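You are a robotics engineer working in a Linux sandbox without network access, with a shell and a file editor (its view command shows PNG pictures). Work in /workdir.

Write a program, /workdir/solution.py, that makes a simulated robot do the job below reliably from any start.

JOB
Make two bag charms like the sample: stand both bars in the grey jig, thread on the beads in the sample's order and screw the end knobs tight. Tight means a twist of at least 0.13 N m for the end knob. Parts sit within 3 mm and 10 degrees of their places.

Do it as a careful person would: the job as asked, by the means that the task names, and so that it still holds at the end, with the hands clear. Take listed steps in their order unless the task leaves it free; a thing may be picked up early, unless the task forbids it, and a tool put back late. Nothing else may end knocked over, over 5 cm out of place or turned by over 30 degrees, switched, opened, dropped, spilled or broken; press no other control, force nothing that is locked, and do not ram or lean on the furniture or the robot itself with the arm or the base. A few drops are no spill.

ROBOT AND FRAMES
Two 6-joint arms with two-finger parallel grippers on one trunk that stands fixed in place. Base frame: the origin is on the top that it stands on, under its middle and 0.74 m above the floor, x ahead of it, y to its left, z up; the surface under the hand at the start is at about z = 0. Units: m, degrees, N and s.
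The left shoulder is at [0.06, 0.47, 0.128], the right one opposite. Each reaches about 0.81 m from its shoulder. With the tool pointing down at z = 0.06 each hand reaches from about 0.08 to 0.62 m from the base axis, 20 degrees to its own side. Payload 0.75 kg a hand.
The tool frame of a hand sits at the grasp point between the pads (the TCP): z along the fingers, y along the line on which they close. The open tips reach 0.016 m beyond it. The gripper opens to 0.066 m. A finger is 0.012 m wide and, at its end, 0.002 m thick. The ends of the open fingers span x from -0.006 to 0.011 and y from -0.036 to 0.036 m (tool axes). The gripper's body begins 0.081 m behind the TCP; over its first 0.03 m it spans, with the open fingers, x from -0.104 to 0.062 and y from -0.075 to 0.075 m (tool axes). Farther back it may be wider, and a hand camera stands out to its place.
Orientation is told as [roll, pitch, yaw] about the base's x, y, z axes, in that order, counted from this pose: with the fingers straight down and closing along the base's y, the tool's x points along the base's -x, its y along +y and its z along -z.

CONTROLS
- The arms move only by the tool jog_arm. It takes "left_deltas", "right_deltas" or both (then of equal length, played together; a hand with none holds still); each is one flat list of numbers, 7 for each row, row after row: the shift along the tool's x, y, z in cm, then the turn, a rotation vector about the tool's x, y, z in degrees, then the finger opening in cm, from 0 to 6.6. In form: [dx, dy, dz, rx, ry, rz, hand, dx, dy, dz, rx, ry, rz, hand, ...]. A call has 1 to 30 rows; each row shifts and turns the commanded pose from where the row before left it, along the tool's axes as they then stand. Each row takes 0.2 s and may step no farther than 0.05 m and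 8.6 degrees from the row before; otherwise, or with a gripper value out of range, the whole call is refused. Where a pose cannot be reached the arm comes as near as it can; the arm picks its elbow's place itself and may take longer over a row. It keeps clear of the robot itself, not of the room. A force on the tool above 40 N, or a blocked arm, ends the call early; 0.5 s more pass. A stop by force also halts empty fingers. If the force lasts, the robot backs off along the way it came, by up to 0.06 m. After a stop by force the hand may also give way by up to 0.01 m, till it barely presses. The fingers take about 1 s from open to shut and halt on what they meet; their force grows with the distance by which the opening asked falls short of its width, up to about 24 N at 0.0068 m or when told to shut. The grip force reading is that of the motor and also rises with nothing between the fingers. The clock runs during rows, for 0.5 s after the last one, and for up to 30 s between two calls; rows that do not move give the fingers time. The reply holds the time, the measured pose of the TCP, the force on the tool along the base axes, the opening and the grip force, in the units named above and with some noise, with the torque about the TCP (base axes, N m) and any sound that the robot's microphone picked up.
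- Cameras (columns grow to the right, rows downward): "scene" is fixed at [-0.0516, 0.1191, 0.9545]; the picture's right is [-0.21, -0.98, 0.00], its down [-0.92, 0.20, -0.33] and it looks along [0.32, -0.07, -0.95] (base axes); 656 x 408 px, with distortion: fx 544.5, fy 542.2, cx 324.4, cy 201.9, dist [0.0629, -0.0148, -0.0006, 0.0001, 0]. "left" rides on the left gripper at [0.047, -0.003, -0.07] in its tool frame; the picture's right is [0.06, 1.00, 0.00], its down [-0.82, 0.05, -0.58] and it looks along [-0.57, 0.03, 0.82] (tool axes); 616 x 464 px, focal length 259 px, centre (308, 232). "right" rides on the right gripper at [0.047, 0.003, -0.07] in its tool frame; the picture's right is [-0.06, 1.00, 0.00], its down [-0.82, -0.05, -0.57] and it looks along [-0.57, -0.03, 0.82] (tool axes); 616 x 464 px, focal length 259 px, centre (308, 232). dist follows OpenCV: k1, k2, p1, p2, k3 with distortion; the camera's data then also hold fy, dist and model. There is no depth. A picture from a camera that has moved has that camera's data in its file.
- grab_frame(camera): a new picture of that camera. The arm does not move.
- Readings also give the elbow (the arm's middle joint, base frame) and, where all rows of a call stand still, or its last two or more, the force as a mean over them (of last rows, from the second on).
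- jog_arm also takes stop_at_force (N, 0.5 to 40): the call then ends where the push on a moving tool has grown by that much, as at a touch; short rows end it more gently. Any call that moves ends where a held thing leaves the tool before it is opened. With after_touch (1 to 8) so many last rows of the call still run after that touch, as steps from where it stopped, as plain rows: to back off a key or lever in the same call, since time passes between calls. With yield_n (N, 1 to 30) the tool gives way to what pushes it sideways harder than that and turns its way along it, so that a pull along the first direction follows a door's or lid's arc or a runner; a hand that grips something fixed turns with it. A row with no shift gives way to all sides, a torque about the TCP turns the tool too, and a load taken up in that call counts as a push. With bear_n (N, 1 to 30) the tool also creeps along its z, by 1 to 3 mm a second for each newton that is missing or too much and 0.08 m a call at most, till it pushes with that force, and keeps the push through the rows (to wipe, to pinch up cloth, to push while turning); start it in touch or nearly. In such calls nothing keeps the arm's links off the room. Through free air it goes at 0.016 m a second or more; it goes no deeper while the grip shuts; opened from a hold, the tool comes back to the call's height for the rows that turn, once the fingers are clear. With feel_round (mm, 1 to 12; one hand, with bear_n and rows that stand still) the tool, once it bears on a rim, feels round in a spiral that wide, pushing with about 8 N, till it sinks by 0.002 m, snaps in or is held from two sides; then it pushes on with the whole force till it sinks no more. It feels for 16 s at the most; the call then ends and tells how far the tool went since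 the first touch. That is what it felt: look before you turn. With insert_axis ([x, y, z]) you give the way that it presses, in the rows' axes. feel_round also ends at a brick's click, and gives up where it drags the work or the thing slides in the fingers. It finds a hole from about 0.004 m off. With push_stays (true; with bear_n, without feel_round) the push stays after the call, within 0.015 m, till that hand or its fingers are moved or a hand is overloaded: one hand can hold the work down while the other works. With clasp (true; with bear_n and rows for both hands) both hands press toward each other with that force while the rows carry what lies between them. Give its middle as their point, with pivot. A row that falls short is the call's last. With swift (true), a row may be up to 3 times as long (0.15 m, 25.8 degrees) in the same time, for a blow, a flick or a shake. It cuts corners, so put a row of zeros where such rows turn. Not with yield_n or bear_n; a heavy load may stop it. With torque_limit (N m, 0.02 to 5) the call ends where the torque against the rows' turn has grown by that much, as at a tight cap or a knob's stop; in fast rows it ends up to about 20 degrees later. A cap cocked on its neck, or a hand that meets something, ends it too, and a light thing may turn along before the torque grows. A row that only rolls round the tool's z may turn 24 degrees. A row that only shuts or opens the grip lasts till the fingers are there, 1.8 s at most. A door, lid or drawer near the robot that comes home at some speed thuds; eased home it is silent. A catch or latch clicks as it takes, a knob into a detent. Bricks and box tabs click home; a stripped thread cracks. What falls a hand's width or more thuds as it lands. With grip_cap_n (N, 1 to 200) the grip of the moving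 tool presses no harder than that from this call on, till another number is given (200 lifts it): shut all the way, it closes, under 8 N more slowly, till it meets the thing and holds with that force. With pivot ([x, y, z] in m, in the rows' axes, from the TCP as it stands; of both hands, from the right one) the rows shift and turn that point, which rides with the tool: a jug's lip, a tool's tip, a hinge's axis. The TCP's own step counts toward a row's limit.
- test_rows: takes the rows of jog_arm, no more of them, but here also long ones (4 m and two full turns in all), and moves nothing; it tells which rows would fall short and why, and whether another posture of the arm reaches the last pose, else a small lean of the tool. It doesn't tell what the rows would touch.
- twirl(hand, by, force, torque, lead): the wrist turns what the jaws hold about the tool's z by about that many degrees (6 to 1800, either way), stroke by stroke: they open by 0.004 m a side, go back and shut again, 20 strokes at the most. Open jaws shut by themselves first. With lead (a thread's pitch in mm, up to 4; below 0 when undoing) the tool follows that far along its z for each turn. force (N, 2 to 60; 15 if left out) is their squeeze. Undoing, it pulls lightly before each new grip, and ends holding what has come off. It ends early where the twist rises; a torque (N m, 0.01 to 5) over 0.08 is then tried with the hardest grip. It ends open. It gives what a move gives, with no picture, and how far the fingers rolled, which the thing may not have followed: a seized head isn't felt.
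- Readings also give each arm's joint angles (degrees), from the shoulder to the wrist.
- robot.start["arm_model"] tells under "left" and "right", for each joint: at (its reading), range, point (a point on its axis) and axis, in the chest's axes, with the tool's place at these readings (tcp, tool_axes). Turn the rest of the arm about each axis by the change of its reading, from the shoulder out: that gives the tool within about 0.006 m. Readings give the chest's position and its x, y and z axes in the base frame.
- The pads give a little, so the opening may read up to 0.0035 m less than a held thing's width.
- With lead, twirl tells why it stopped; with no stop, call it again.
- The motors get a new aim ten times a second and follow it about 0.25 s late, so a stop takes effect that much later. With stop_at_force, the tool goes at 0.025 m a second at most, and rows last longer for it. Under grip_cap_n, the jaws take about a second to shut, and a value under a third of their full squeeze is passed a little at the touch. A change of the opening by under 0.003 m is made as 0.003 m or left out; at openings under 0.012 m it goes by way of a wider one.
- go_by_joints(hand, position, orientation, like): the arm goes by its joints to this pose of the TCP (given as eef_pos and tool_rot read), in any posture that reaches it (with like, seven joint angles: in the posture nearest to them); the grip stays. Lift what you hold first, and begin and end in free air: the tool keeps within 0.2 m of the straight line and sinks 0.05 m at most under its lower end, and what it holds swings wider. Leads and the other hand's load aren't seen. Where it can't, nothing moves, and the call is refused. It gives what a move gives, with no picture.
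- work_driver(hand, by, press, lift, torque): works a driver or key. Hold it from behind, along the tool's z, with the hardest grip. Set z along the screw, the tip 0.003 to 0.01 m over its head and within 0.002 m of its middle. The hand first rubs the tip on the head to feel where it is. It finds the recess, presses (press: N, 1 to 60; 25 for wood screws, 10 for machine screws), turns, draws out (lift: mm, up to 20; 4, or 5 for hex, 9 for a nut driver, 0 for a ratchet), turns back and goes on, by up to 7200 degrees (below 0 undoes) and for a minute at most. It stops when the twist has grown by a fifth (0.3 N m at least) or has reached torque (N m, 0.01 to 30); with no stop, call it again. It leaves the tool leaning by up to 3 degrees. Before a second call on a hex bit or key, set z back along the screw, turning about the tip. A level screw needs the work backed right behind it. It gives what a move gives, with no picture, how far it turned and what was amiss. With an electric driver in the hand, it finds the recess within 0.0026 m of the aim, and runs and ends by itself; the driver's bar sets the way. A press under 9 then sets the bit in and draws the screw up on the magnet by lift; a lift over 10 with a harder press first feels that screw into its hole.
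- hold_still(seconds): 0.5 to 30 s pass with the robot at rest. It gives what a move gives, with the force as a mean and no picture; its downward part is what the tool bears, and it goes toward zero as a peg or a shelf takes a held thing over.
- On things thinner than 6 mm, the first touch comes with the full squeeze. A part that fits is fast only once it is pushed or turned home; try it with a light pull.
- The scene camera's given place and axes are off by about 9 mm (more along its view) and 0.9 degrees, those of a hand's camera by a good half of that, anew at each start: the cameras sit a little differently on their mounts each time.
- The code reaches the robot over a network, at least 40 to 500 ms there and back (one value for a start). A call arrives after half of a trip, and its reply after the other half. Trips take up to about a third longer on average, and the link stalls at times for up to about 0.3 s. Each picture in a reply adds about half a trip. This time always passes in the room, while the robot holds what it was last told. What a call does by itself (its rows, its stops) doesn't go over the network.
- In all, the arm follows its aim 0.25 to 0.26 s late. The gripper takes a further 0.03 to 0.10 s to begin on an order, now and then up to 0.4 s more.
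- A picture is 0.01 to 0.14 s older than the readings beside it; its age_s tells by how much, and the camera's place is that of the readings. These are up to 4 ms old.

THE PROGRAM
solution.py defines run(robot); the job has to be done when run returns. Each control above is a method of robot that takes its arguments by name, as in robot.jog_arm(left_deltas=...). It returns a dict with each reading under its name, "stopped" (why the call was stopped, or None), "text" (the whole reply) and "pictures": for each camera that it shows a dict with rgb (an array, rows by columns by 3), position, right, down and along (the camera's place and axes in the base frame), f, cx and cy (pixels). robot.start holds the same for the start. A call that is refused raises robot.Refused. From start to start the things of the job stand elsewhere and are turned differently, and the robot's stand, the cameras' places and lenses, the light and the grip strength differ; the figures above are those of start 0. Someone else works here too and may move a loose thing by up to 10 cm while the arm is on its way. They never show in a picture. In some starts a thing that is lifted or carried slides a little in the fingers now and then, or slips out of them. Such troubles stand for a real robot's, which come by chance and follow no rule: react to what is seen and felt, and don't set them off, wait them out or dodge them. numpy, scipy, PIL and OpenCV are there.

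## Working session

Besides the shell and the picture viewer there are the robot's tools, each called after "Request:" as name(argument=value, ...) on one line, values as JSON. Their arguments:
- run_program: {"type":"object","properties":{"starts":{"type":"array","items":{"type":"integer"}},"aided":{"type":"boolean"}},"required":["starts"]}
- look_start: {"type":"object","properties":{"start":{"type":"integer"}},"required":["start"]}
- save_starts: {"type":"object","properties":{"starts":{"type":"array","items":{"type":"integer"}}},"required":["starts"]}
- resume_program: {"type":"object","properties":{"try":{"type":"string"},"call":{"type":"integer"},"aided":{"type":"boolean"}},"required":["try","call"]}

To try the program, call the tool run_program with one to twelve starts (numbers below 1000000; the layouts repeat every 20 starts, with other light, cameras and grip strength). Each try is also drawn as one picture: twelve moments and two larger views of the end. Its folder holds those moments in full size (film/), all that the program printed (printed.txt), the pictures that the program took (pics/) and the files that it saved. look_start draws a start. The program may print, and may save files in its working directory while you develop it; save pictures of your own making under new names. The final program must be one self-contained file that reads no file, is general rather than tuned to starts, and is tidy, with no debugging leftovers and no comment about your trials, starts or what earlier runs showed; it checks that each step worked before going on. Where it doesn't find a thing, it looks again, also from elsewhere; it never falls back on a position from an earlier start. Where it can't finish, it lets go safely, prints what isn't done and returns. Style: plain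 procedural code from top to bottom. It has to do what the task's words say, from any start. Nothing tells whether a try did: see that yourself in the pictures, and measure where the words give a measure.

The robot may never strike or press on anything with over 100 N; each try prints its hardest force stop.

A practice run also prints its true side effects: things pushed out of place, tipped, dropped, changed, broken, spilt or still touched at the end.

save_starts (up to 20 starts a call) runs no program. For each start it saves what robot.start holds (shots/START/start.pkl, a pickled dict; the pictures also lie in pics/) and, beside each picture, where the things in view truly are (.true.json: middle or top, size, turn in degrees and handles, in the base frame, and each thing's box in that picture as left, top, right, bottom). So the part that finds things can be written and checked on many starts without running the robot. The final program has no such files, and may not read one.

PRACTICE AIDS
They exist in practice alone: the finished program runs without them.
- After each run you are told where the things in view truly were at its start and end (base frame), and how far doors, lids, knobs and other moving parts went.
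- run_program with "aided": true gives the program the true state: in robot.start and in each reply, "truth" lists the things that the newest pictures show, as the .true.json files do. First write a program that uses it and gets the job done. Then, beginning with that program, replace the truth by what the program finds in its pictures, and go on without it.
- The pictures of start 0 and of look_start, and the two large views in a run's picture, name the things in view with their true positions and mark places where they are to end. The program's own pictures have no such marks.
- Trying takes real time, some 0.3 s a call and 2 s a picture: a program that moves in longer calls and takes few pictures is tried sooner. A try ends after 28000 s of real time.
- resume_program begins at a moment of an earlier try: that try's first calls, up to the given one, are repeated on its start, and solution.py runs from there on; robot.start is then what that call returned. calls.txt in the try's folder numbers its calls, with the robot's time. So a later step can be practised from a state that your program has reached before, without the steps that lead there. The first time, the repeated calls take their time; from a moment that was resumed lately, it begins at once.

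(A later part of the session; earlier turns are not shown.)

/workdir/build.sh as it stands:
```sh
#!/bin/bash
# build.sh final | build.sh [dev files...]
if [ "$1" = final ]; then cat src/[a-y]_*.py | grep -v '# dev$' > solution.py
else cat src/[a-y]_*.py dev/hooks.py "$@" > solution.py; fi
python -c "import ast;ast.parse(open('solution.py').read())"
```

Request:
run_program(starts=[51,53,42,49,58,47])

```text
start 51: the program ran to its end; ended at 108 s after 88 calls; force stops 0; side effects: none; picture: runs/054_start51/film.png
truly, at the start (base frame, m): beading jig middle [0.233, 0.047, 0.012], turned -34.0 degrees; charm bar middle [0.215, -0.09, 0.055], turned -74.0 degrees; teal bead middle [0.331, 0.303, 0.011], turned 80.0 degrees; white bead middle [0.316, 0.218, 0.009], turned 80.0 degrees; pink bead middle [0.241, 0.319, 0.012], turned 80.0 degrees; yellow bead middle [0.226, 0.235, 0.009], turned 80.0 degrees; blue bead middle [0.233, 0.277, 0.011], turned 80.0 degrees; charm bar middle [0.228, -0.138, 0.055], turned -74.0 degrees; teal bead middle [0.294, 0.354, 0.011], turned 80.0 degrees; white bead middle [0.279, 0.269, 0.009], turned 80.0 degrees; pink bead middle [0.271, 0.227, 0.012], turned 80.0 degrees; blue bead middle [0.324, 0.261, 0.011], turned 80.0 degrees; end knob middle [0.362, 0.05, 0.008], turned 63.0 degrees; end knob middle [0.299, -0.194, 0.008], turned 66.0 degrees; rack side middle [0.312, -0.425, 0.085], turned -90.0 degrees; rack side middle [0.312, -0.355, 0.085], turned -90.0 degrees
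truly, at the end (base frame, m): beading jig middle [0.233, 0.047, 0.012], turned -34.0 degrees; charm bar middle [0.262, 0.027, 0.057], turned -34.0 degrees; teal bead middle [0.331, 0.303, 0.011], turned 80.0 degrees; white bead middle [0.316, 0.218, 0.009], turned 80.0 degrees; yellow bead middle [0.226, 0.235, 0.009], turned 80.0 degrees; charm bar middle [0.204, 0.067, 0.057], turned -34.0 degrees; teal bead middle [0.294, 0.354, 0.011], turned 80.0 degrees; white bead middle [0.279, 0.269, 0.009], turned 80.0 degrees; pink bead middle [0.271, 0.227, 0.012], turned 80.0 degrees; yellow bead middle [0.248, 0.362, 0.009], turned 80.0 degrees; blue bead middle [0.324, 0.261, 0.011], turned 80.0 degrees; end knob middle [0.362, 0.05, 0.008], turned 63.0 degrees; end knob middle [0.299, -0.194, 0.008], turned 66.0 degrees; rack side middle [0.312, -0.425, 0.085], turned -90.0 degrees; rack side middle [0.312, -0.355, 0.085], turned -90.0 degrees; side holder middle [0.31, -0.39, 0.011], turned -90.0 degrees
[31 52s v14] BAR PLAN cost 0.3 height 41 turn -60 lean 30
[53 74s v18] bar in miss out/side/up [-0.13  0.3   0.44] rot [-0.1  0.3 -0. ] Fz 6.6 w 2.4
[58 78s v19] BAR PLAN cost 1.0 height 41 turn -90 lean 15
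[80 99s v23] bar in miss out/side/up [-0.29  0.18 -0.05] rot [-0.2  0.1  0.2] Fz 8.1 w 2.4
0 events; []

start 53: the program ran to its end; ended at 106 s after 88 calls; force stops 0; side effects: none; picture: runs/054_start53/film.png
truly, at the start (base frame, m): beading jig middle [0.245, -0.017, 0.012], turned 177.0 degrees; charm bar middle [0.351, -0.183, 0.055], turned -66.0 degrees; teal bead middle [0.289, 0.223, 0.011], turned 127.0 degrees; white bead middle [0.341, 0.154, 0.009], turned 127.0 degrees; pink bead middle [0.215, 0.168, 0.012], turned 127.0 degrees; yellow bead middle [0.267, 0.099, 0.009], turned 127.0 degrees; blue bead middle [0.241, 0.133, 0.011], turned 127.0 degrees; charm bar middle [0.372, -0.228, 0.055], turned -66.0 degrees; teal bead middle [0.226, 0.23, 0.011], turned 127.0 degrees; white bead middle [0.278, 0.161, 0.009], turned 127.0 degrees; pink bead middle [0.304, 0.127, 0.012], turned 127.0 degrees; yellow bead middle [0.189, 0.202, 0.009], turned 127.0 degrees; blue bead middle [0.315, 0.189, 0.011], turned 127.0 degrees; end knob middle [0.161, -0.094, 0.008], turned 157.0 degrees; end knob middle [0.261, -0.288, 0.008], turned 169.0 degrees; sample charm middle [0.395, -0.066, 0.075], turned -119.0 degrees
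truly, at the end (base frame, m): beading jig middle [0.245, -0.017, 0.012], turned 177.0 degrees; charm bar middle [0.28, -0.019, 0.057], turned -3.0 degrees; teal bead middle [0.289, 0.223, 0.011], turned 127.0 degrees; white bead middle [0.341, 0.154, 0.009], turned 127.0 degrees; pink bead middle [0.215, 0.168, 0.012], turned 127.0 degrees; yellow bead middle [0.267, 0.099, 0.009], turned 127.0 degrees; blue bead middle [0.241, 0.133, 0.011], turned 127.0 degrees; charm bar middle [0.21, -0.015, 0.057], turned -3.0 degrees; teal bead middle [0.226, 0.23, 0.011], turned 127.0 degrees; white bead middle [0.278, 0.161, 0.009], turned 127.0 degrees; pink bead middle [0.304, 0.127, 0.012], turned 127.0 degrees; yellow bead middle [0.189, 0.202, 0.009], turned 127.0 degrees; blue bead middle [0.315, 0.189, 0.011], turned 127.0 degrees; end knob middle [0.161, -0.094, 0.008], turned 157.0 degrees; end knob middle [0.261, -0.288, 0.008], turned 169.0 degrees; rack side middle [0.312, -0.455, 0.085], turned -90.0 degrees
[31 48s v14] BAR PLAN cost 0.4 height 41 turn -120 lean 30
[53 71s v18] bar in miss out/side/up [0.47 0.08 0.08] rot [ 0.2  0.  -0.3] Fz 7.7 w 2.5
[58 75s v19] BAR PLAN cost 1.1 height 41 turn -90 lean 0
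[80 95s v23] bar in miss out/side/up [-0.11 -0.55 -0.08] rot [0.1 0.1 0.1] Fz 8.4 w 2.5
0 events; []

start 42: the program ran to its end; ended at 108 s after 88 calls; force stops 0; side effects: none; picture: runs/054_start42/film.png
truly, at the start (base frame, m): beading jig middle [0.211, -0.025, 0.012], turned -49.0 degrees; charm bar middle [0.339, -0.173, 0.055], turned -84.0 degrees; teal bead middle [0.367, 0.215, 0.011], turned 102.0 degrees; white bead middle [0.385, 0.131, 0.009], turned 102.0 degrees; pink bead middle [0.277, 0.196, 0.012], turned 102.0 degrees; yellow bead middle [0.295, 0.112, 0.009], turned 102.0 degrees; blue bead middle [0.286, 0.154, 0.011], turned 102.0 degrees; charm bar middle [0.344, -0.222, 0.055], turned -84.0 degrees; teal bead middle [0.313, 0.248, 0.011], turned 102.0 degrees; white bead middle [0.331, 0.164, 0.009], turned 102.0 degrees; pink bead middle [0.34, 0.121, 0.012], turned 102.0 degrees; yellow bead middle [0.268, 0.238, 0.009], turned 102.0 degrees; blue bead middle [0.376, 0.173, 0.011], turned 102.0 degrees; end knob middle [0.264, -0.144, 0.008], turned -127.0 degrees; end knob middle [0.371, -0.3, 0.008], turned 155.0 degrees; sample charm middle [0.352, -0.071, 0.075], turned -90.0 degrees
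truly, at the end (base frame, m): beading jig middle [0.211, -0.025, 0.012], turned -49.0 degrees; charm bar middle [0.234, -0.051, 0.057], turned 131.0 degrees; teal bead middle [0.367, 0.215, 0.011], turned 102.0 degrees; white bead middle [0.385, 0.131, 0.009], turned 102.0 degrees; pink bead middle [0.277, 0.196, 0.012], turned 102.0 degrees; yellow bead middle [0.295, 0.112, 0.009], turned 102.0 degrees; blue bead middle [0.286, 0.154, 0.011], turned 102.0 degrees; charm bar middle [0.188, 0.002, 0.057], turned -49.0 degrees; teal bead middle [0.313, 0.248, 0.011], turned 102.0 degrees; white bead middle [0.331, 0.164, 0.009], turned 102.0 degrees; pink bead middle [0.34, 0.121, 0.012], turned 102.0 degrees; yellow bead middle [0.268, 0.238, 0.009], turned 102.0 degrees; blue bead middle [0.376, 0.173, 0.011], turned 102.0 degrees; end knob middle [0.264, -0.144, 0.008], turned -127.0 degrees; end knob middle [0.371, -0.3, 0.008], turned 155.0 degrees; rack side middle [0.312, -0.455, 0.085], turned -90.0 degrees
[31 49s v14] BAR PLAN cost 1.3 height 41 turn 0 lean 30
[53 71s v18] bar in miss out/side/up [ 0.78  0.67 -0.47] rot [-0.2 -0.2 -0.3] Fz 5.6 w 2.3
[58 75s v19] BAR PLAN cost 3.4 height 55 turn 90 lean 0
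[80 99s v23] bar in miss out/side/up [ 0.22 -0.38 -0.98] rot [0.2 0.2 0.1] Fz 8.1 w 2.3
0 events; []

start 49: the program ran to its end; ended at 117 s after 91 calls; force stops 0; side effects: none; picture: runs/054_start49/film.png
truly, at the start (base frame, m): beading jig middle [0.315, -0.049, 0.012], turned -152.0 degrees; charm bar middle [0.192, -0.084, 0.055], turned -95.0 degrees; teal bead middle [0.381, 0.187, 0.011], turned 99.0 degrees; white bead middle [0.395, 0.103, 0.009], turned 99.0 degrees; pink bead middle [0.29, 0.172, 0.012], turned 99.0 degrees; yellow bead middle [0.304, 0.087, 0.009], turned 99.0 degrees; blue bead middle [0.297, 0.13, 0.011], turned 99.0 degrees; charm bar middle [0.188, -0.134, 0.055], turned -95.0 degrees; teal bead middle [0.328, 0.222, 0.011], turned 99.0 degrees; white bead middle [0.343, 0.137, 0.009], turned 99.0 degrees; pink bead middle [0.35, 0.095, 0.012], turned 99.0 degrees; yellow bead middle [0.283, 0.215, 0.009], turned 99.0 degrees; blue bead middle [0.388, 0.145, 0.011], turned 99.0 degrees; end knob middle [0.253, -0.221, 0.008], turned 64.0 degrees; end knob middle [0.341, -0.147, 0.008], turned -3.0 degrees; purple bead middle [0.374, 0.23, 0.011], turned 99.0 degrees
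truly, at the end (base frame, m): beading jig middle [0.315, -0.049, 0.012], turned -152.0 degrees; charm bar middle [0.284, -0.066, 0.057], turned 28.0 degrees; teal bead middle [0.381, 0.187, 0.011], turned 99.0 degrees; white bead middle [0.395, 0.103, 0.009], turned 99.0 degrees; pink bead middle [0.29, 0.172, 0.012], turned 99.0 degrees; yellow bead middle [0.304, 0.087, 0.009], turned 99.0 degrees; blue bead middle [0.297, 0.13, 0.011], turned 99.0 degrees; charm bar middle [0.346, -0.033, 0.057], turned -150.0 degrees; teal bead middle [0.328, 0.222, 0.011], turned 99.0 degrees; white bead middle [0.343, 0.137, 0.009], turned 99.0 degrees; pink bead middle [0.35, 0.095, 0.012], turned 99.0 degrees; yellow bead middle [0.283, 0.215, 0.009], turned 99.0 degrees; blue bead middle [0.388, 0.145, 0.011], turned 99.0 degrees; end knob middle [0.253, -0.221, 0.008], turned 64.0 degrees; end knob middle [0.341, -0.147, 0.008], turned -3.0 degrees; rack side middle [0.312, -0.455, 0.085], turned -90.0 degrees
[31 52s v14] BAR PLAN cost 0.2 height 41 turn 0 lean 30
[56 77s v18] bar in miss out/side/up [ 0.16  0.85 -0.41] rot [-0.1  0.  -0.1] Fz 5.2 w 2.2
[61 81s v19] BAR PLAN cost 1.4 height 41 turn -90 lean 0
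[83 104s v23] bar in miss out/side/up [-0.2  -0.61  0.57] rot [ 0.2 -0.2 -0.1] Fz 4.7 w 2.2
0 events; []

start 58: the program ran to its end; ended at 122 s after 92 calls; force stops 0; side effects: none; picture: runs/054_start58/film.png
truly, at the start (base frame, m): beading jig middle [0.291, -0.018, 0.012], turned -105.0 degrees; charm bar middle [0.308, -0.186, 0.055], turned -78.0 degrees; teal bead middle [0.27, 0.211, 0.011], turned 67.0 degrees; white bead middle [0.237, 0.131, 0.009], turned 67.0 degrees; pink bead middle [0.185, 0.246, 0.012], turned 67.0 degrees; yellow bead middle [0.152, 0.167, 0.009], turned 67.0 degrees; blue bead middle [0.168, 0.206, 0.011], turned 67.0 degrees; charm bar middle [0.319, -0.234, 0.055], turned -78.0 degrees; teal bead middle [0.244, 0.268, 0.011], turned 67.0 degrees; white bead middle [0.211, 0.189, 0.009], turned 67.0 degrees; pink bead middle [0.194, 0.149, 0.012], turned 67.0 degrees; yellow bead middle [0.201, 0.286, 0.009], turned 67.0 degrees; blue bead middle [0.253, 0.171, 0.011], turned 67.0 degrees; end knob middle [0.173, -0.094, 0.008], turned -87.0 degrees; end knob middle [0.037, -0.264, 0.008], turned -16.0 degrees; sample charm middle [0.424, -0.033, 0.075], turned -72.0 degrees
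truly, at the end (base frame, m): beading jig middle [0.291, -0.018, 0.012], turned -105.0 degrees; charm bar middle [0.3, 0.016, 0.057], turned 75.0 degrees; teal bead middle [0.27, 0.211, 0.011], turned 67.0 degrees; white bead middle [0.237, 0.131, 0.009], turned 67.0 degrees; pink bead middle [0.185, 0.246, 0.012], turned 67.0 degrees; yellow bead middle [0.152, 0.167, 0.009], turned 67.0 degrees; blue bead middle [0.168, 0.206, 0.011], turned 67.0 degrees; charm bar middle [0.282, -0.051, 0.057], turned -105.0 degrees; teal bead middle [0.244, 0.268, 0.011], turned 67.0 degrees; white bead middle [0.211, 0.189, 0.009], turned 67.0 degrees; pink bead middle [0.194, 0.149, 0.012], turned 67.0 degrees; yellow bead middle [0.201, 0.286, 0.009], turned 67.0 degrees; blue bead middle [0.253, 0.171, 0.011], turned 67.0 degrees; end knob middle [0.173, -0.094, 0.008], turned -87.0 degrees; end knob middle [0.037, -0.264, 0.008], turned -16.0 degrees; rack side middle [0.262, -0.455, 0.085], turned -90.0 degrees
[33 51s v15] BAR PLAN cost 2.0 height 41 turn -150 lean 30
[56 87s v19] bar in miss out/side/up [ 3.06  0.19 -1.18] rot [ 0.3 -0.1  0.6] Fz 1.25 w 2.1
[61 91s v20] BAR PLAN cost 1.1 height 41 turn -90 lean 15
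[84 112s v24] bar in miss out/side/up [ 0.48  0.14 -0.66] rot [-0.  -0.1  0.1] Fz 5.8 w 2.3
0 events; []

start 47: the program ran to its end; ended at 130 s after 89 calls; force stops 0; side effects: none; picture: runs/054_start47/film.png
truly, at the start (base frame, m): beading jig middle [0.2, 0.037, 0.012], turned 148.0 degrees; charm bar middle [0.236, -0.155, 0.055], turned -116.0 degrees; teal bead middle [0.385, 0.258, 0.011], turned 98.0 degrees; white bead middle [0.398, 0.173, 0.009], turned 98.0 degrees; pink bead middle [0.294, 0.244, 0.012], turned 98.0 degrees; yellow bead middle [0.307, 0.159, 0.009], turned 98.0 degrees; blue bead middle [0.301, 0.202, 0.011], turned 98.0 degrees; charm bar middle [0.214, -0.2, 0.055], turned -116.0 degrees; teal bead middle [0.333, 0.293, 0.011], turned 98.0 degrees; white bead middle [0.346, 0.208, 0.009], turned 98.0 degrees; pink bead middle [0.352, 0.166, 0.012], turned 98.0 degrees; yellow bead middle [0.288, 0.287, 0.009], turned 98.0 degrees; blue bead middle [0.392, 0.215, 0.011], turned 98.0 degrees; end knob middle [0.268, -0.066, 0.008], turned 105.0 degrees; end knob middle [0.116, -0.108, 0.008], turned 2.0 degrees; rack side middle [0.262, -0.475, 0.085], turned -90.0 degrees
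truly, at the end (base frame, m): beading jig middle [0.2, 0.037, 0.012], turned 148.0 degrees; charm bar middle [0.17, 0.055, 0.057], turned 148.0 degrees; teal bead middle [0.385, 0.258, 0.011], turned 98.0 degrees; white bead middle [0.398, 0.173, 0.009], turned 98.0 degrees; pink bead middle [0.294, 0.244, 0.012], turned 98.0 degrees; yellow bead middle [0.307, 0.159, 0.009], turned 98.0 degrees; blue bead middle [0.301, 0.202, 0.011], turned 98.0 degrees; charm bar middle [0.23, 0.019, 0.057], turned -32.0 degrees; teal bead middle [0.333, 0.293, 0.011], turned 98.0 degrees; white bead middle [0.346, 0.208, 0.009], turned 98.0 degrees; pink bead middle [0.352, 0.166, 0.012], turned 98.0 degrees; yellow bead middle [0.288, 0.287, 0.009], turned 98.0 degrees; blue bead middle [0.392, 0.215, 0.011], turned 98.0 degrees; end knob middle [0.268, -0.066, 0.008], turned 105.0 degrees; end knob middle [0.116, -0.108, 0.008], turned 2.0 degrees; rack side middle [0.262, -0.405, 0.085], turned -90.0 degrees
[31 55s v14] BAR PLAN cost 2.7 height 41 turn -210 lean 30
[54 86s v18] bar in miss out/side/up [-0.21 -1.18  0.26] rot [-0.1 -0.3 -0.1] Fz 6.3 w 2.2
[59 91s v19] BAR PLAN cost 1.3 height 41 turn -90 lean 0
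[81 119s v23] bar in miss out/side/up [-0.5  -0.14  0.03] rot [-0.  -0.3  0. ] Fz 7.0 w 2.4
0 events; []
```

```bash
cd /workdir && ./build.sh
```

```text
(no output)
```

Request:
run_program(starts=[45,47,51,54,56,53,57,58,59,60,61,62])

```text
start 45: the program ran to its end; ended at 1058 s after 730 calls; force stops 0; side effects: none; picture: runs/055_start45/film.png
truly, at the start (base frame, m): beading jig middle [0.159, -0.07, 0.012], turned -74.0 degrees; charm bar middle [0.27, -0.13, 0.055], turned -108.0 degrees; teal bead middle [0.307, 0.182, 0.011], turned 105.0 degrees; white bead middle [0.33, 0.099, 0.009], turned 105.0 degrees; pink bead middle [0.219, 0.158, 0.012], turned 105.0 degrees; yellow bead middle [0.241, 0.075, 0.009], turned 105.0 degrees; blue bead middle [0.23, 0.117, 0.011], turned 105.0 degrees; charm bar middle [0.255, -0.178, 0.055], turned -108.0 degrees; teal bead middle [0.252, 0.212, 0.011], turned 105.0 degrees; white bead middle [0.274, 0.129, 0.009], turned 105.0 degrees; pink bead middle [0.286, 0.087, 0.012], turned 105.0 degrees; yellow bead middle [0.207, 0.2, 0.009], turned 105.0 degrees; blue bead middle [0.319, 0.141, 0.011], turned 105.0 degrees; end knob middle [0.456, -0.053, 0.008], turned 30.0 degrees; end knob middle [0.391, -0.187, 0.008], turned -110.0 degrees; purple bead middle [0.296, 0.224, 0.011], turned 105.0 degrees
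truly, at the end (base frame, m): beading jig middle [0.159, -0.07, 0.012], turned -74.0 degrees; charm bar middle [0.149, -0.036, 0.057], turned -76.0 degrees; teal bead middle [0.149, -0.037, 0.04], turned 68.0 degrees; white bead middle [0.149, -0.037, 0.052], turned 68.0 degrees; pink bead middle [0.149, -0.036, 0.065], turned 95.0 degrees; yellow bead middle [0.169, -0.104, 0.078], turned 82.0 degrees; blue bead middle [0.148, -0.037, 0.089], turned 82.0 degrees; charm bar middle [0.169, -0.103, 0.057], turned -76.0 degrees; teal bead middle [0.169, -0.104, 0.04], turned 68.0 degrees; white bead middle [0.168, -0.104, 0.052], turned 88.0 degrees; pink bead middle [0.168, -0.104, 0.065], turned 39.0 degrees; yellow bead middle [0.149, -0.037, 0.078], turned 85.0 degrees; blue bead middle [0.169, -0.104, 0.089], turned 66.0 degrees; end knob middle [0.149, -0.036, 0.104], turned 92.0 degrees; end knob middle [0.169, -0.103, 0.104], turned -94.0 degrees; rack side middle [0.312, -0.455, 0.085], turned -90.0 degrees
Charm 1 is done.
Charm 2 is done.
0 events; ['turned 2356 [11, 10, 21, 9, 8, 10, 10, 16]', 'turned 2395 [19, 12, 15, 10, 12, 8, 5, 12, 14, 17]']

start 47: the program ran to its end; ended at 1001 s after 800 calls; force stops 0; side effects: none; picture: runs/055_start47/film.png
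truly, at the start (base frame, m): beading jig middle [0.2, 0.037, 0.012], turned 148.0 degrees; charm bar middle [0.236, -0.155, 0.055], turned -116.0 degrees; teal bead middle [0.385, 0.258, 0.011], turned 98.0 degrees; white bead middle [0.398, 0.173, 0.009], turned 98.0 degrees; pink bead middle [0.294, 0.244, 0.012], turned 98.0 degrees; yellow bead middle [0.307, 0.159, 0.009], turned 98.0 degrees; blue bead middle [0.301, 0.202, 0.011], turned 98.0 degrees; charm bar middle [0.214, -0.2, 0.055], turned -116.0 degrees; teal bead middle [0.333, 0.293, 0.011], turned 98.0 degrees; white bead middle [0.346, 0.208, 0.009], turned 98.0 degrees; pink bead middle [0.352, 0.166, 0.012], turned 98.0 degrees; yellow bead middle [0.288, 0.287, 0.009], turned 98.0 degrees; blue bead middle [0.392, 0.215, 0.011], turned 98.0 degrees; end knob middle [0.268, -0.066, 0.008], turned 105.0 degrees; end knob middle [0.116, -0.108, 0.008], turned 2.0 degrees; rack side middle [0.262, -0.475, 0.085], turned -90.0 degrees
truly, at the end (base frame, m): beading jig middle [0.2, 0.037, 0.012], turned 148.0 degrees; charm bar middle [0.17, 0.055, 0.057], turned -33.0 degrees; teal bead middle [0.17, 0.055, 0.04], turned 67.0 degrees; white bead middle [0.229, 0.018, 0.052], turned 71.0 degrees; pink bead middle [0.169, 0.055, 0.065], turned 135.0 degrees; yellow bead middle [0.229, 0.019, 0.078], turned 73.0 degrees; blue bead middle [0.229, 0.019, 0.089], turned 93.0 degrees; charm bar middle [0.23, 0.019, 0.057], turned -34.0 degrees; teal bead middle [0.229, 0.019, 0.04], turned 69.0 degrees; white bead middle [0.17, 0.055, 0.052], turned 72.0 degrees; pink bead middle [0.229, 0.019, 0.065], turned 74.0 degrees; yellow bead middle [0.17, 0.055, 0.078], turned 52.0 degrees; blue bead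 middle [0.17, 0.055, 0.089], turned 68.0 degrees; end knob middle [0.17, 0.055, 0.104], turned 131.0 degrees; end knob middle [0.23, 0.019, 0.104], turned -50.0 degrees; rack side middle [0.262, -0.405, 0.085], turned -90.0 degrees
Trying again, as a blue part does not go onto its bar.
Charm 1 is done.
Charm 2 is done.
[256 328s v66] MISSED blue
[269 340s v67] MISSED blue
[282 351s v68] MISSED blue
[295 363s v69] MISSED blue
[309 376s v70] MISSED blue
10 events; ['turned 2303 [17, 5, 22, 18, 19]', 'turned 2284 [14, 17, 14, 14, 19]']

start 51: the program ran to its end; ended at 872 s after 752 calls; force stops 0; side effects: none; picture: runs/055_start51/film.png
truly, at the start (base frame, m): beading jig middle [0.233, 0.047, 0.012], turned -34.0 degrees; charm bar middle [0.215, -0.09, 0.055], turned -74.0 degrees; teal bead middle [0.331, 0.303, 0.011], turned 80.0 degrees; white bead middle [0.316, 0.218, 0.009], turned 80.0 degrees; pink bead middle [0.241, 0.319, 0.012], turned 80.0 degrees; yellow bead middle [0.226, 0.235, 0.009], turned 80.0 degrees; blue bead middle [0.233, 0.277, 0.011], turned 80.0 degrees; charm bar middle [0.228, -0.138, 0.055], turned -74.0 degrees; teal bead middle [0.294, 0.354, 0.011], turned 80.0 degrees; white bead middle [0.279, 0.269, 0.009], turned 80.0 degrees; pink bead middle [0.271, 0.227, 0.012], turned 80.0 degrees; blue bead middle [0.324, 0.261, 0.011], turned 80.0 degrees; end knob middle [0.362, 0.05, 0.008], turned 63.0 degrees; end knob middle [0.299, -0.194, 0.008], turned 66.0 degrees; rack side middle [0.312, -0.425, 0.085], turned -90.0 degrees; rack side middle [0.312, -0.355, 0.085], turned -90.0 degrees
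truly, at the end (base frame, m): beading jig middle [0.233, 0.046, 0.012], turned -35.0 degrees; teal bead middle [0.261, 0.026, 0.04], turned 82.0 degrees; white bead middle [0.261, 0.025, 0.052], turned 77.0 degrees; pink bead middle [0.204, 0.066, 0.065], turned 107.0 degrees; yellow bead middle [0.262, 0.026, 0.078], turned 73.0 degrees; blue bead middle [0.204, 0.067, 0.089], turned 52.0 degrees; charm bar middle [0.204, 0.066, 0.057], turned -36.0 degrees; teal bead middle [0.204, 0.066, 0.04], turned 108.0 degrees; white bead middle [0.204, 0.066, 0.052], turned 43.0 degrees; pink bead middle [0.262, 0.026, 0.065], turned 72.0 degrees; yellow bead middle [0.204, 0.067, 0.078], turned 34.0 degrees; blue bead middle [0.261, 0.026, 0.089], turned 49.0 degrees; end knob middle [0.261, 0.026, 0.104], turned 18.0 degrees; end knob middle [0.204, 0.066, 0.105], turned 73.0 degrees; rack side middle [0.312, -0.425, 0.085], turned -90.0 degrees; rack side middle [0.312, -0.355, 0.085], turned -90.0 degrees
Trying again, as the left hand cannot reach [0.2  0.07 0.12].
Trying again, as the left hand cannot reach [0.2  0.07 0.12].
Trying again, as the left hand cannot reach [0.2  0.07 0.12].
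Trying again, as the left hand cannot reach [0.2  0.07 0.12].
Trying again, as the left hand cannot reach [0.2  0.07 0.12].
Stopped, as the left hand cannot reach [0.2  0.07 0.12].
Charm 1 is done.
Charm 2 is not done: it has no tight knob.
[623 696s v114] TROUBLE screw_knob the left hand cannot reach [0.2  0.
[646 726s v115] TROUBLE screw_knob the left hand cannot reach [0.2  0.
[670 759s v116] TROUBLE screw_knob the left hand cannot reach [0.2  0.
[692 790s v117] TROUBLE screw_knob the left hand cannot reach [0.2  0.
[714 819s v118] TROUBLE screw_knob the left hand cannot reach [0.2  0.
6 events; ['turned 2346 [6, 12, 8, 16, 9, 5, 17]']

start 54: the program ran to its end; ended at 933 s after 668 calls; force stops 0; side effects: none; picture: runs/055_start54/film.png
truly, at the start (base frame, m): beading jig middle [0.168, -0.04, 0.012], turned -30.0 degrees; charm bar middle [0.224, -0.158, 0.055], turned -57.0 degrees; teal bead middle [0.46, 0.189, 0.011], turned 85.0 degrees; white bead middle [0.452, 0.104, 0.009], turned 85.0 degrees; pink bead middle [0.368, 0.198, 0.012], turned 85.0 degrees; yellow bead middle [0.36, 0.112, 0.009], turned 85.0 degrees; blue bead middle [0.364, 0.155, 0.011], turned 85.0 degrees; charm bar middle [0.251, -0.2, 0.055], turned -57.0 degrees; teal bead middle [0.418, 0.236, 0.011], turned 85.0 degrees; white bead middle [0.41, 0.151, 0.009], turned 85.0 degrees; pink bead middle [0.406, 0.108, 0.012], turned 85.0 degrees; yellow bead middle [0.372, 0.24, 0.009], turned 85.0 degrees; blue bead middle [0.456, 0.146, 0.011], turned 85.0 degrees; end knob middle [0.383, -0.103, 0.008], turned 164.0 degrees; end knob middle [0.306, -0.315, 0.008], turned 171.0 degrees; sample charm middle [0.469, -0.054, 0.075], turned -124.0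 degrees
truly, at the end (base frame, m): beading jig middle [0.168, -0.04, 0.012], turned -30.0 degrees; charm bar middle [0.138, -0.022, 0.057], turned 149.0 degrees; teal bead middle [0.137, -0.022, 0.04], turned 42.0 degrees; white bead middle [0.198, -0.057, 0.052], turned 56.0 degrees; pink bead middle [0.198, -0.058, 0.065], turned 69.0 degrees; yellow bead middle [0.137, -0.022, 0.078], turned 65.0 degrees; blue bead middle [0.138, -0.022, 0.089], turned 43.0 degrees; charm bar middle [0.198, -0.057, 0.057], turned -32.0 degrees; teal bead middle [0.199, -0.058, 0.04], turned 78.0 degrees; white bead middle [0.137, -0.022, 0.052], turned 47.0 degrees; pink bead middle [0.138, -0.022, 0.065], turned 40.0 degrees; yellow bead middle [0.198, -0.058, 0.078], turned 32.0 degrees; blue bead middle [0.198, -0.058, 0.089], turned 56.0 degrees; end knob middle [0.198, -0.057, 0.104], turned -18.0 degrees; end knob middle [0.138, -0.022, 0.104], turned -63.0 degrees; rack side middle [0.312, -0.455, 0.085], turned -90.0 degrees
Charm 1 is done.
Charm 2 is done.
[321 422s v84]   held SLID 0.70 c0.97 s0.63 w 18.1 [-0.5   0.   11.67]
1 events; ['turned 2295 [12, 21, 15, 13, 17]', 'turned 2285 [11, 21, 11, 15, 18]']

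start 56: the program ran to its end; ended at 981 s after 696 calls; force stops 0; side effects: none; picture: runs/055_start56/film.png
truly, at the start (base frame, m): beading jig middle [0.165, -0.053, 0.012], turned 26.0 degrees; teal bead middle [0.248, 0.149, 0.011], turned 58.0 degrees; white bead middle [0.203, 0.076, 0.009], turned 58.0 degrees; pink bead middle [0.17, 0.197, 0.012], turned 58.0 degrees; yellow bead middle [0.125, 0.125, 0.009], turned 58.0 degrees; blue bead middle [0.148, 0.161, 0.011], turned 58.0 degrees; charm bar middle [0.139, -0.204, 0.055], turned -101.0 degrees; teal bead middle [0.232, 0.209, 0.011], turned 58.0 degrees; white bead middle [0.187, 0.137, 0.009], turned 58.0 degrees; pink bead middle [0.164, 0.1, 0.012], turned 58.0 degrees; yellow bead middle [0.193, 0.234, 0.009], turned 58.0 degrees; blue bead middle [0.226, 0.112, 0.011], turned 58.0 degrees; end knob middle [0.247, -0.163, 0.008], turned 55.0 degrees; end knob middle [0.247, -0.292, 0.008], turned -86.0 degrees; sample charm middle [0.409, -0.093, 0.075], turned -59.0 degrees; purple bead middle [0.271, 0.185, 0.011], turned 58.0 degrees
truly, at the end (base frame, m): beading jig middle [0.165, -0.053, 0.012], turned 26.0 degrees; charm bar middle [0.197, -0.038, 0.057], turned -154.0 degrees; teal bead middle [0.196, -0.037, 0.04], turned 85.0 degrees; white bead middle [0.197, -0.038, 0.052], turned 127.0 degrees; pink bead middle [0.197, -0.037, 0.065], turned 43.0 degrees; yellow bead middle [0.133, -0.068, 0.078], turned 61.0 degrees; blue bead middle [0.133, -0.068, 0.089], turned 60.0 degrees; charm bar middle [0.133, -0.068, 0.057], turned -157.0 degrees; teal bead middle [0.133, -0.068, 0.04], turned 75.0 degrees; white bead middle [0.133, -0.068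, 0.052], turned 74.0 degrees; pink bead middle [0.133, -0.068, 0.065], turned 44.0 degrees; yellow bead middle [0.197, -0.037, 0.078], turned 42.0 degrees; blue bead middle [0.197, -0.037, 0.089], turned 43.0 degrees; end knob middle [0.133, -0.068, 0.104], turned 42.0 degrees; end knob middle [0.197, -0.038, 0.104], turned -130.0 degrees; rack side middle [0.262, -0.455, 0.085], turned -90.0 degrees
Charm 1 is done.
Charm 2 is done.
[209 299s v60]   held SLID 0.93 c0.96 s0.72 w 15.1 [ 0.71  0.   13.17]
[389 504s v100] MISSED blue
[544 746s v110] NOT PICKED knob
3 events; ['turned 2305 [3, 12, 12, 11, 15]', 'turned 1165 [-3, 3, 2]', 'turned 2287 [18, 1, 16, 9, 14]']

start 53: the program ran to its end; ended at 801 s after 681 calls; force stops 0; side effects: none; picture: runs/055_start53/film.png
truly, at the start (base frame, m): beading jig middle [0.245, -0.017, 0.012], turned 177.0 degrees; charm bar middle [0.351, -0.183, 0.055], turned -66.0 degrees; teal bead middle [0.289, 0.223, 0.011], turned 127.0 degrees; white bead middle [0.341, 0.154, 0.009], turned 127.0 degrees; pink bead middle [0.215, 0.168, 0.012], turned 127.0 degrees; yellow bead middle [0.267, 0.099, 0.009], turned 127.0 degrees; blue bead middle [0.241, 0.133, 0.011], turned 127.0 degrees; charm bar middle [0.372, -0.228, 0.055], turned -66.0 degrees; teal bead middle [0.226, 0.23, 0.011], turned 127.0 degrees; white bead middle [0.278, 0.161, 0.009], turned 127.0 degrees; pink bead middle [0.304, 0.127, 0.012], turned 127.0 degrees; yellow bead middle [0.189, 0.202, 0.009], turned 127.0 degrees; blue bead middle [0.315, 0.189, 0.011], turned 127.0 degrees; end knob middle [0.161, -0.094, 0.008], turned 157.0 degrees; end knob middle [0.261, -0.288, 0.008], turned 169.0 degrees; sample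 charm middle [0.395, -0.066, 0.075], turned -119.0 degrees
truly, at the end (base frame, m): beading jig middle [0.245, -0.017, 0.012], turned 177.0 degrees; charm bar middle [0.21, -0.015, 0.057], turned -6.0 degrees; teal bead middle [0.209, -0.015, 0.04], turned 76.0 degrees; white bead middle [0.209, -0.015, 0.052], turned 92.0 degrees; pink bead middle [0.209, -0.015, 0.065], turned 141.0 degrees; yellow bead middle [0.21, -0.015, 0.078], turned 66.0 degrees; blue bead middle [0.209, -0.015, 0.089], turned 110.0 degrees; charm bar middle [0.28, -0.019, 0.057], turned -6.0 degrees; teal bead middle [0.28, -0.019, 0.04], turned 117.0 degrees; white bead middle [0.28, -0.019, 0.052], turned 147.0 degrees; pink bead middle [0.281, -0.019, 0.065], turned 159.0 degrees; yellow bead middle [0.28, -0.019, 0.078], turned 113.0 degrees; blue bead middle [0.28, -0.02, 0.089], turned 100.0 degrees; end knob middle [0.28, -0.019, 0.104], turned -7.0 degrees; end knob middle [0.21, -0.015, 0.104], turned 172.0 degrees; rack side middle [0.312, -0.455, 0.085], turned -90.0 degrees
Charm 1 is done.
Charm 2 is done.
0 events; ['turned 2302 [9, 8, 10, 13, 18]', 'turned 2371 [12, 9, 12, 0, 10, 7, 11, 13]']

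start 57: the program ran to its end; ended at 817 s after 677 calls; force stops 0; side effects: none; picture: runs/055_start57/film.png
truly, at the start (base frame, m): beading jig middle [0.201, -0.018, 0.012], turned -175.0 degrees; charm bar middle [0.275, -0.114, 0.055], turned -73.0 degrees; teal bead middle [0.357, 0.29, 0.011], turned 113.0 degrees; white bead middle [0.391, 0.211, 0.009], turned 113.0 degrees; pink bead middle [0.272, 0.253, 0.012], turned 113.0 degrees; yellow bead middle [0.306, 0.174, 0.009], turned 113.0 degrees; blue bead middle [0.289, 0.214, 0.011], turned 113.0 degrees; charm bar middle [0.29, -0.161, 0.055], turned -73.0 degrees; teal bead middle [0.298, 0.311, 0.011], turned 113.0 degrees; white bead middle [0.332, 0.232, 0.009], turned 113.0 degrees; pink bead middle [0.349, 0.192, 0.012], turned 113.0 degrees; yellow bead middle [0.255, 0.293, 0.009], turned 113.0 degrees; blue bead middle [0.374, 0.25, 0.011], turned 113.0 degrees; end knob middle [0.383, -0.102, 0.008], turned 97.0 degrees; end knob middle [0.211, -0.131, 0.008], turned 79.0 degrees; rack side middle [0.312, -0.475, 0.085], turned -90.0 degrees
truly, at the end (base frame, m): beading jig middle [0.201, -0.018, 0.012], turned -175.0 degrees; charm bar middle [0.236, -0.015, 0.057], turned -177.0 degrees; teal bead middle [0.236, -0.015, 0.04], turned 81.0 degrees; white bead middle [0.166, -0.021, 0.052], turned 31.0 degrees; pink bead middle [0.167, -0.021, 0.065], turned 73.0 degrees; yellow bead middle [0.236, -0.015, 0.078], turned 75.0 degrees; blue bead middle [0.166, -0.021, 0.089], turned 83.0 degrees; charm bar middle [0.166, -0.021, 0.057], turned -177.0 degrees; teal bead middle [0.167, -0.021, 0.04], turned 89.0 degrees; white bead middle [0.236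, -0.015, 0.052], turned 86.0 degrees; pink bead middle [0.236, -0.015, 0.065], turned 44.0 degrees; yellow bead middle [0.166, -0.021, 0.078], turned 54.0 degrees; blue bead middle [0.236, -0.016, 0.089], turned 72.0 degrees; end knob middle [0.236, -0.015, 0.104], turned -162.0 degrees; end knob middle [0.166, -0.021, 0.104], turned 100.0 degrees; rack side middle [0.312, -0.405, 0.085], turned -90.0 degrees
Charm 1 is done.
Charm 2 is done.
[124 180s v41]   held SLID 0.59 c1.00 s0.65 w 13.4 [-0.79  0.   11.94]
1 events; ['turned 2281 [19, 15, 19, 17, 15]', 'turned 2289 [15, 19, 15, 18, 14]']

start 58: the program ran to its end; ended at 808 s after 722 calls; force stops 0; side effects: none; picture: runs/055_start58/film.png
truly, at the start (base frame, m): beading jig middle [0.291, -0.018, 0.012], turned -105.0 degrees; charm bar middle [0.308, -0.186, 0.055], turned -78.0 degrees; teal bead middle [0.27, 0.211, 0.011], turned 67.0 degrees; white bead middle [0.237, 0.131, 0.009], turned 67.0 degrees; pink bead middle [0.185, 0.246, 0.012], turned 67.0 degrees; yellow bead middle [0.152, 0.167, 0.009], turned 67.0 degrees; blue bead middle [0.168, 0.206, 0.011], turned 67.0 degrees; charm bar middle [0.319, -0.234, 0.055], turned -78.0 degrees; teal bead middle [0.244, 0.268, 0.011], turned 67.0 degrees; white bead middle [0.211, 0.189, 0.009], turned 67.0 degrees; pink bead middle [0.194, 0.149, 0.012], turned 67.0 degrees; yellow bead middle [0.201, 0.286, 0.009], turned 67.0 degrees; blue bead middle [0.253, 0.171, 0.011], turned 67.0 degrees; end knob middle [0.173, -0.094, 0.008], turned -87.0 degrees; end knob middle [0.037, -0.264, 0.008], turned -16.0 degrees; sample charm middle [0.424, -0.033, 0.075], turned -72.0 degrees
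truly, at the end (base frame, m): beading jig middle [0.291, -0.018, 0.012], turned -105.0 degrees; charm bar middle [0.3, 0.016, 0.057], turned -106.0 degrees; teal bead middle [0.301, 0.016, 0.04], turned 79.0 degrees; white bead middle [0.3, 0.016, 0.052], turned 80.0 degrees; pink bead middle [0.3, 0.016, 0.065], turned 55.0 degrees; yellow bead middle [0.283, -0.052, 0.078], turned 77.0 degrees; blue bead middle [0.283, -0.052, 0.089], turned 76.0 degrees; charm bar middle [0.282, -0.052, 0.057], turned -105.0 degrees; teal bead middle [0.282, -0.051, 0.04], turned 46.0 degrees; white bead middle [0.282, -0.051, 0.052], turned 107.0 degrees; pink bead middle [0.282, -0.052, 0.065], turned 59.0 degrees; yellow bead middle [0.3, 0.016, 0.078], turned 40.0 degrees; blue bead middle [0.3, 0.016, 0.089], turned 56.0 degrees; end knob middle [0.3, 0.016, 0.106], turned -107.0 degrees; end knob middle [0.282, -0.052, 0.104], turned -79.0 degrees; rack side middle [0.262, -0.455, 0.085], turned -90.0 degrees
Trying again, as the left hand cannot reach [0.3  0.02 0.12].
Trying again, as the left hand cannot reach [0.3  0.03 0.12].
Trying again, as the left hand cannot reach [0.3  0.03 0.12].
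Trying again, as the left hand cannot reach [0.3  0.03 0.12].
Trying again, as a knob has not stayed on its bar.
Stopped, as no knob part is to be seen within reach.
Charm 1 is done.
Charm 2 is not done: it has no tight knob.
[598 646s v111] TROUBLE screw_knob the left hand cannot reach [0.3  0.
[622 676s v112] TROUBLE screw_knob the left hand cannot reach [0.3  0.
[645 706s v113] TROUBLE screw_knob the left hand cannot reach [0.3  0.
[666 736s v114] TROUBLE screw_knob the left hand cannot reach [0.3  0.
[673 747s v115] TROUBLE screw_knob a knob has not stayed on its bar [3
6 events; ['turned 2262 [0, 9, 7]', 'turned 2441 [8, 15, 12, 8, 16]']

start 59: the program ran to its end; ended at 968 s after 693 calls; force stops 0; side effects: none; picture: runs/055_start59/film.png
truly, at the start (base frame, m): beading jig middle [0.237, -0.041, 0.012], turned 122.0 degrees; charm bar middle [0.246, -0.213, 0.055], turned -98.0 degrees; teal bead middle [0.245, 0.196, 0.011], turned 88.0 degrees; white bead middle [0.242, 0.11, 0.009], turned 88.0 degrees; pink bead middle [0.153, 0.199, 0.012], turned 88.0 degrees; yellow bead middle [0.151, 0.113, 0.009], turned 88.0 degrees; blue bead middle [0.152, 0.156, 0.011], turned 88.0 degrees; charm bar middle [0.239, -0.263, 0.055], turned -98.0 degrees; teal bead middle [0.2, 0.24, 0.011], turned 88.0 degrees; white bead middle [0.198, 0.154, 0.009], turned 88.0 degrees; pink bead middle [0.197, 0.111, 0.012], turned 88.0 degrees; yellow bead middle [0.154, 0.241, 0.009], turned 88.0 degrees; blue bead middle [0.244, 0.153, 0.011], turned 88.0 degrees; end knob middle [0.288, -0.15, 0.008], turned -26.0 degrees; end knob middle [0.327, -0.283, 0.008], turned -123.0 degrees; sample charm middle [0.454, -0.013, 0.075], turned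 -98.0 degrees
truly, at the end (base frame, m): beading jig middle [0.237, -0.041, 0.012], turned 122.0 degrees; charm bar middle [0.218, -0.011, 0.057], turned -61.0 degrees; teal bead middle [0.219, -0.011, 0.04], turned 48.0 degrees; white bead middle [0.255, -0.071, 0.052], turned 110.0 degrees; pink bead middle [0.218, -0.011, 0.065], turned 133.0 degrees; yellow bead middle [0.256, -0.07, 0.078], turned 81.0 degrees; blue bead middle [0.255, -0.07, 0.089], turned 94.0 degrees; charm bar middle [0.255, -0.07, 0.057], turned 119.0 degrees; teal bead middle [0.255, -0.07, 0.04], turned 111.0 degrees; white bead middle [0.218, -0.011, 0.052], turned 100.0 degrees; pink bead middle [0.255, -0.07, 0.065], turned 131.0 degrees; yellow bead middle [0.219, -0.011, 0.078], turned 63.0 degrees; blue bead middle [0.219, -0.011, 0.089], turned 68.0 degrees; end knob middle [0.255, -0.07, 0.104], turned 82.0 degrees; end knob middle [0.218, -0.011, 0.104], turned 143.0 degrees; rack side middle [0.312, -0.455, 0.085], turned -90.0 degrees
Charm 1 is done.
Charm 2 is done.
0 events; ['turned 2349 [14, 9, 15, 11, 11, 9, 15]', 'turned 2310 [12, 8, 2, 13, 13, 16]']

start 60: the program ran to its end; ended at 870 s after 711 calls; force stops 0; side effects: none; picture: runs/055_start60/film.png
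truly, at the start (base frame, m): beading jig middle [0.217, -0.044, 0.012], turned 161.0 degrees; charm bar middle [0.18, -0.156, 0.055], turned -86.0 degrees; teal bead middle [0.38, 0.209, 0.011], turned 89.0 degrees; white bead middle [0.379, 0.123, 0.009], turned 89.0 degrees; pink bead middle [0.288, 0.21, 0.012], turned 89.0 degrees; yellow bead middle [0.287, 0.124, 0.009], turned 89.0 degrees; blue bead middle [0.288, 0.167, 0.011], turned 89.0 degrees; charm bar middle [0.184, -0.206, 0.055], turned -86.0 degrees; teal bead middle [0.335, 0.253, 0.011], turned 89.0 degrees; white bead middle [0.334, 0.167, 0.009], turned 89.0 degrees; pink bead middle [0.333, 0.124, 0.012], turned 89.0 degrees; yellow bead middle [0.289, 0.253, 0.009], turned 89.0 degrees; blue bead middle [0.38, 0.166, 0.011], turned 89.0 degrees; end knob middle [0.334, -0.214, 0.008], turned 105.0 degrees; end knob middle [0.401, -0.242, 0.008], turned 149.0 degrees; sample charm middle [0.431, -0.127, 0.075], turned -122.0 degrees
truly, at the end (base frame, m): beading jig middle [0.217, -0.044, 0.012], turned 161.0 degrees; charm bar middle [0.25, -0.056, 0.057], turned 158.0 degrees; teal bead middle [0.185, -0.032, 0.04], turned 86.0 degrees; white bead middle [0.25, -0.056, 0.052], turned 81.0 degrees; pink bead middle [0.25, -0.056, 0.065], turned 72.0 degrees; yellow bead middle [0.185, -0.032, 0.078], turned 70.0 degrees; blue bead middle [0.25, -0.056, 0.089], turned 68.0 degrees; charm bar middle [0.184, -0.032, 0.057], turned 159.0 degrees; teal bead middle [0.25, -0.056, 0.04], turned 91.0 degrees; white bead middle [0.184, -0.033, 0.052], turned 124.0 degrees; pink bead middle [0.184, -0.032, 0.065], turned 38.0 degrees; yellow bead middle [0.25, -0.056, 0.078], turned 55.0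 degrees; blue bead middle [0.185, -0.032, 0.089], turned 49.0 degrees; end knob middle [0.25, -0.056, 0.104], turned 24.0 degrees; end knob middle [0.184, -0.032, 0.104], turned 134.0 degrees; rack side middle [0.312, -0.455, 0.085], turned -90.0 degrees
Charm 1 is done.
Charm 2 is done.
[196 250s v56] MISSED pink
[206 258s v57] MISSED pink
[351 389s v88]   held SLID 0.61 c0.96 s0.68 w 17.9 [-0.8   0.    9.59]
[572 668s v113] NOT PICKED knob
4 events; ['turned 2302 [12, 13, 16, 12, 14]', 'turned 2296 [10, 8, 10, 12, 18]']

start 61: the program ran to its end; ended at 1061 s after 696 calls; force stops 0; side effects: none; picture: runs/055_start61/film.png
truly, at the start (base frame, m): beading jig middle [0.311, -0.051, 0.012], turned 178.0 degrees; charm bar middle [0.219, -0.149, 0.055], turned -65.0 degrees; teal bead middle [0.263, 0.232, 0.011], turned 97.0 degrees; white bead middle [0.273, 0.146, 0.009], turned 97.0 degrees; pink bead middle [0.172, 0.221, 0.012], turned 97.0 degrees; yellow bead middle [0.182, 0.136, 0.009], turned 97.0 degrees; blue bead middle [0.177, 0.179, 0.011], turned 97.0 degrees; charm bar middle [0.241, -0.194, 0.055], turned -65.0 degrees; teal bead middle [0.213, 0.269, 0.011], turned 97.0 degrees; white bead middle [0.223, 0.184, 0.009], turned 97.0 degrees; pink bead middle [0.228, 0.141, 0.012], turned 97.0 degrees; yellow bead middle [0.167, 0.264, 0.009], turned 97.0 degrees; blue bead middle [0.268, 0.189, 0.011], turned 97.0 degrees; end knob middle [0.213, -0.08, 0.008], turned 91.0 degrees; end knob middle [0.373, -0.252, 0.008], turned -156.0 degrees; purple bead middle [0.258, 0.275, 0.011], turned 97.0 degrees
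truly, at the end (base frame, m): beading jig middle [0.311, -0.051, 0.012], turned 178.0 degrees; charm bar middle [0.346, -0.052, 0.057], turned 175.0 degrees; teal bead middle [0.346, -0.052, 0.04], turned -96.0 degrees; white bead middle [0.346, -0.052, 0.052], turned 95.0 degrees; pink bead middle [0.346, -0.052, 0.065], turned 63.0 degrees; yellow bead middle [0.275, -0.05, 0.078], turned 92.0 degrees; blue bead middle [0.346, -0.052, 0.089], turned 86.0 degrees; charm bar middle [0.276, -0.05, 0.057], turned 178.0 degrees; teal bead middle [0.275, -0.05, 0.04], turned -26.0 degrees; white bead middle [0.276, -0.05, 0.052], turned 89.0 degrees; pink bead middle [0.275, -0.05, 0.065], turned 54.0 degrees; yellow bead middle [0.346, -0.052, 0.078], turned 70.0 degrees; blue bead middle [0.275, -0.05, 0.089], turned 72.0 degrees; end knob middle [0.276, -0.05, 0.104], turned 124.0 degrees; end knob middle [0.346, -0.052, 0.104], turned -132.0 degrees; rack side middle [0.312, -0.455, 0.085], turned -90.0 degrees
Charm 1 is done.
Charm 2 is done.
[121 215s v39] NOT PICKED teal
1 events; ['turned 2296 [14, 13, 13, 18, 15]', 'turned 2303 [17, 13, 23, 11, 18]']

start 62: the program ran to its end; ended at 334 s after 185 calls; force stops 0; side effects: none; picture: runs/055_start62/film.png
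truly, at the start (base frame, m): beading jig middle [0.211, -0.025, 0.012], turned -49.0 degrees; charm bar middle [0.339, -0.173, 0.055], turned -84.0 degrees; teal bead middle [0.367, 0.215, 0.011], turned 102.0 degrees; white bead middle [0.385, 0.131, 0.009], turned 102.0 degrees; pink bead middle [0.277, 0.196, 0.012], turned 102.0 degrees; yellow bead middle [0.295, 0.112, 0.009], turned 102.0 degrees; blue bead middle [0.286, 0.154, 0.011], turned 102.0 degrees; charm bar middle [0.344, -0.222, 0.055], turned -84.0 degrees; teal bead middle [0.313, 0.248, 0.011], turned 102.0 degrees; white bead middle [0.331, 0.163, 0.009], turned 102.0 degrees; pink bead middle [0.34, 0.121, 0.012], turned 102.0 degrees; yellow bead middle [0.268, 0.238, 0.009], turned 102.0 degrees; blue bead middle [0.376, 0.173, 0.011], turned 102.0 degrees; end knob middle [0.264, -0.144, 0.008], turned -127.0 degrees; end knob middle [0.371, -0.3, 0.008], turned 155.0 degrees; sample charm middle [0.352, -0.071, 0.075], turned -90.0 degrees
truly, at the end (base frame, m): beading jig middle [0.211, -0.025, 0.012], turned -49.0 degrees; charm bar middle [0.241, -0.052, 0.073], turned -61.0 degrees; teal bead middle [0.367, 0.215, 0.011], turned 102.0 degrees; white bead middle [0.385, 0.131, 0.009], turned 102.0 degrees; pink bead middle [0.277, 0.196, 0.012], turned 102.0 degrees; yellow bead middle [0.295, 0.112, 0.009], turned 102.0 degrees; blue bead middle [0.286, 0.154, 0.011], turned 102.0 degrees; charm bar middle [0.188, 0.002, 0.057], turned 131.0 degrees; teal bead middle [0.313, 0.248, 0.011], turned 102.0 degrees; white bead middle [0.331, 0.163, 0.009], turned 102.0 degrees; pink bead middle [0.34, 0.121, 0.012], turned 102.0 degrees; yellow bead middle [0.268, 0.238, 0.009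], turned 102.0 degrees; blue bead middle [0.376, 0.173, 0.011], turned 102.0 degrees; end knob middle [0.264, -0.144, 0.008], turned -127.0 degrees; end knob middle [0.371, -0.3, 0.008], turned 155.0 degrees; rack side middle [0.312, -0.455, 0.085], turned -90.0 degrees
Trying again, as a bar does not stand in the jig.
Trying again, as the fingers have not closed on a bar.
Trying again, as the fingers have not closed on a bar.
Trying again, as the fingers have not closed on a bar.
Trying again, as the fingers have not closed on a bar.
Stopped, as the fingers have not closed on a bar.
Charm 1 is not done: its bar does not stand in the jig, it lacks beads, it has no tight knob.
Charm 2 is not done: it lacks beads, it has no tight knob.
[129 252s v39] TROUBLE move_bar a bar does not stand in the jig [235.7
[140 272s v41] TROUBLE move_bar the fingers have not closed on a bar [
[151 290s v43] TROUBLE move_bar the fingers have not closed on a bar [
[161 302s v45] TROUBLE move_bar the fingers have not closed on a bar [
[171 313s v47] TROUBLE move_bar the fingers have not closed on a bar [
6 events; []
```

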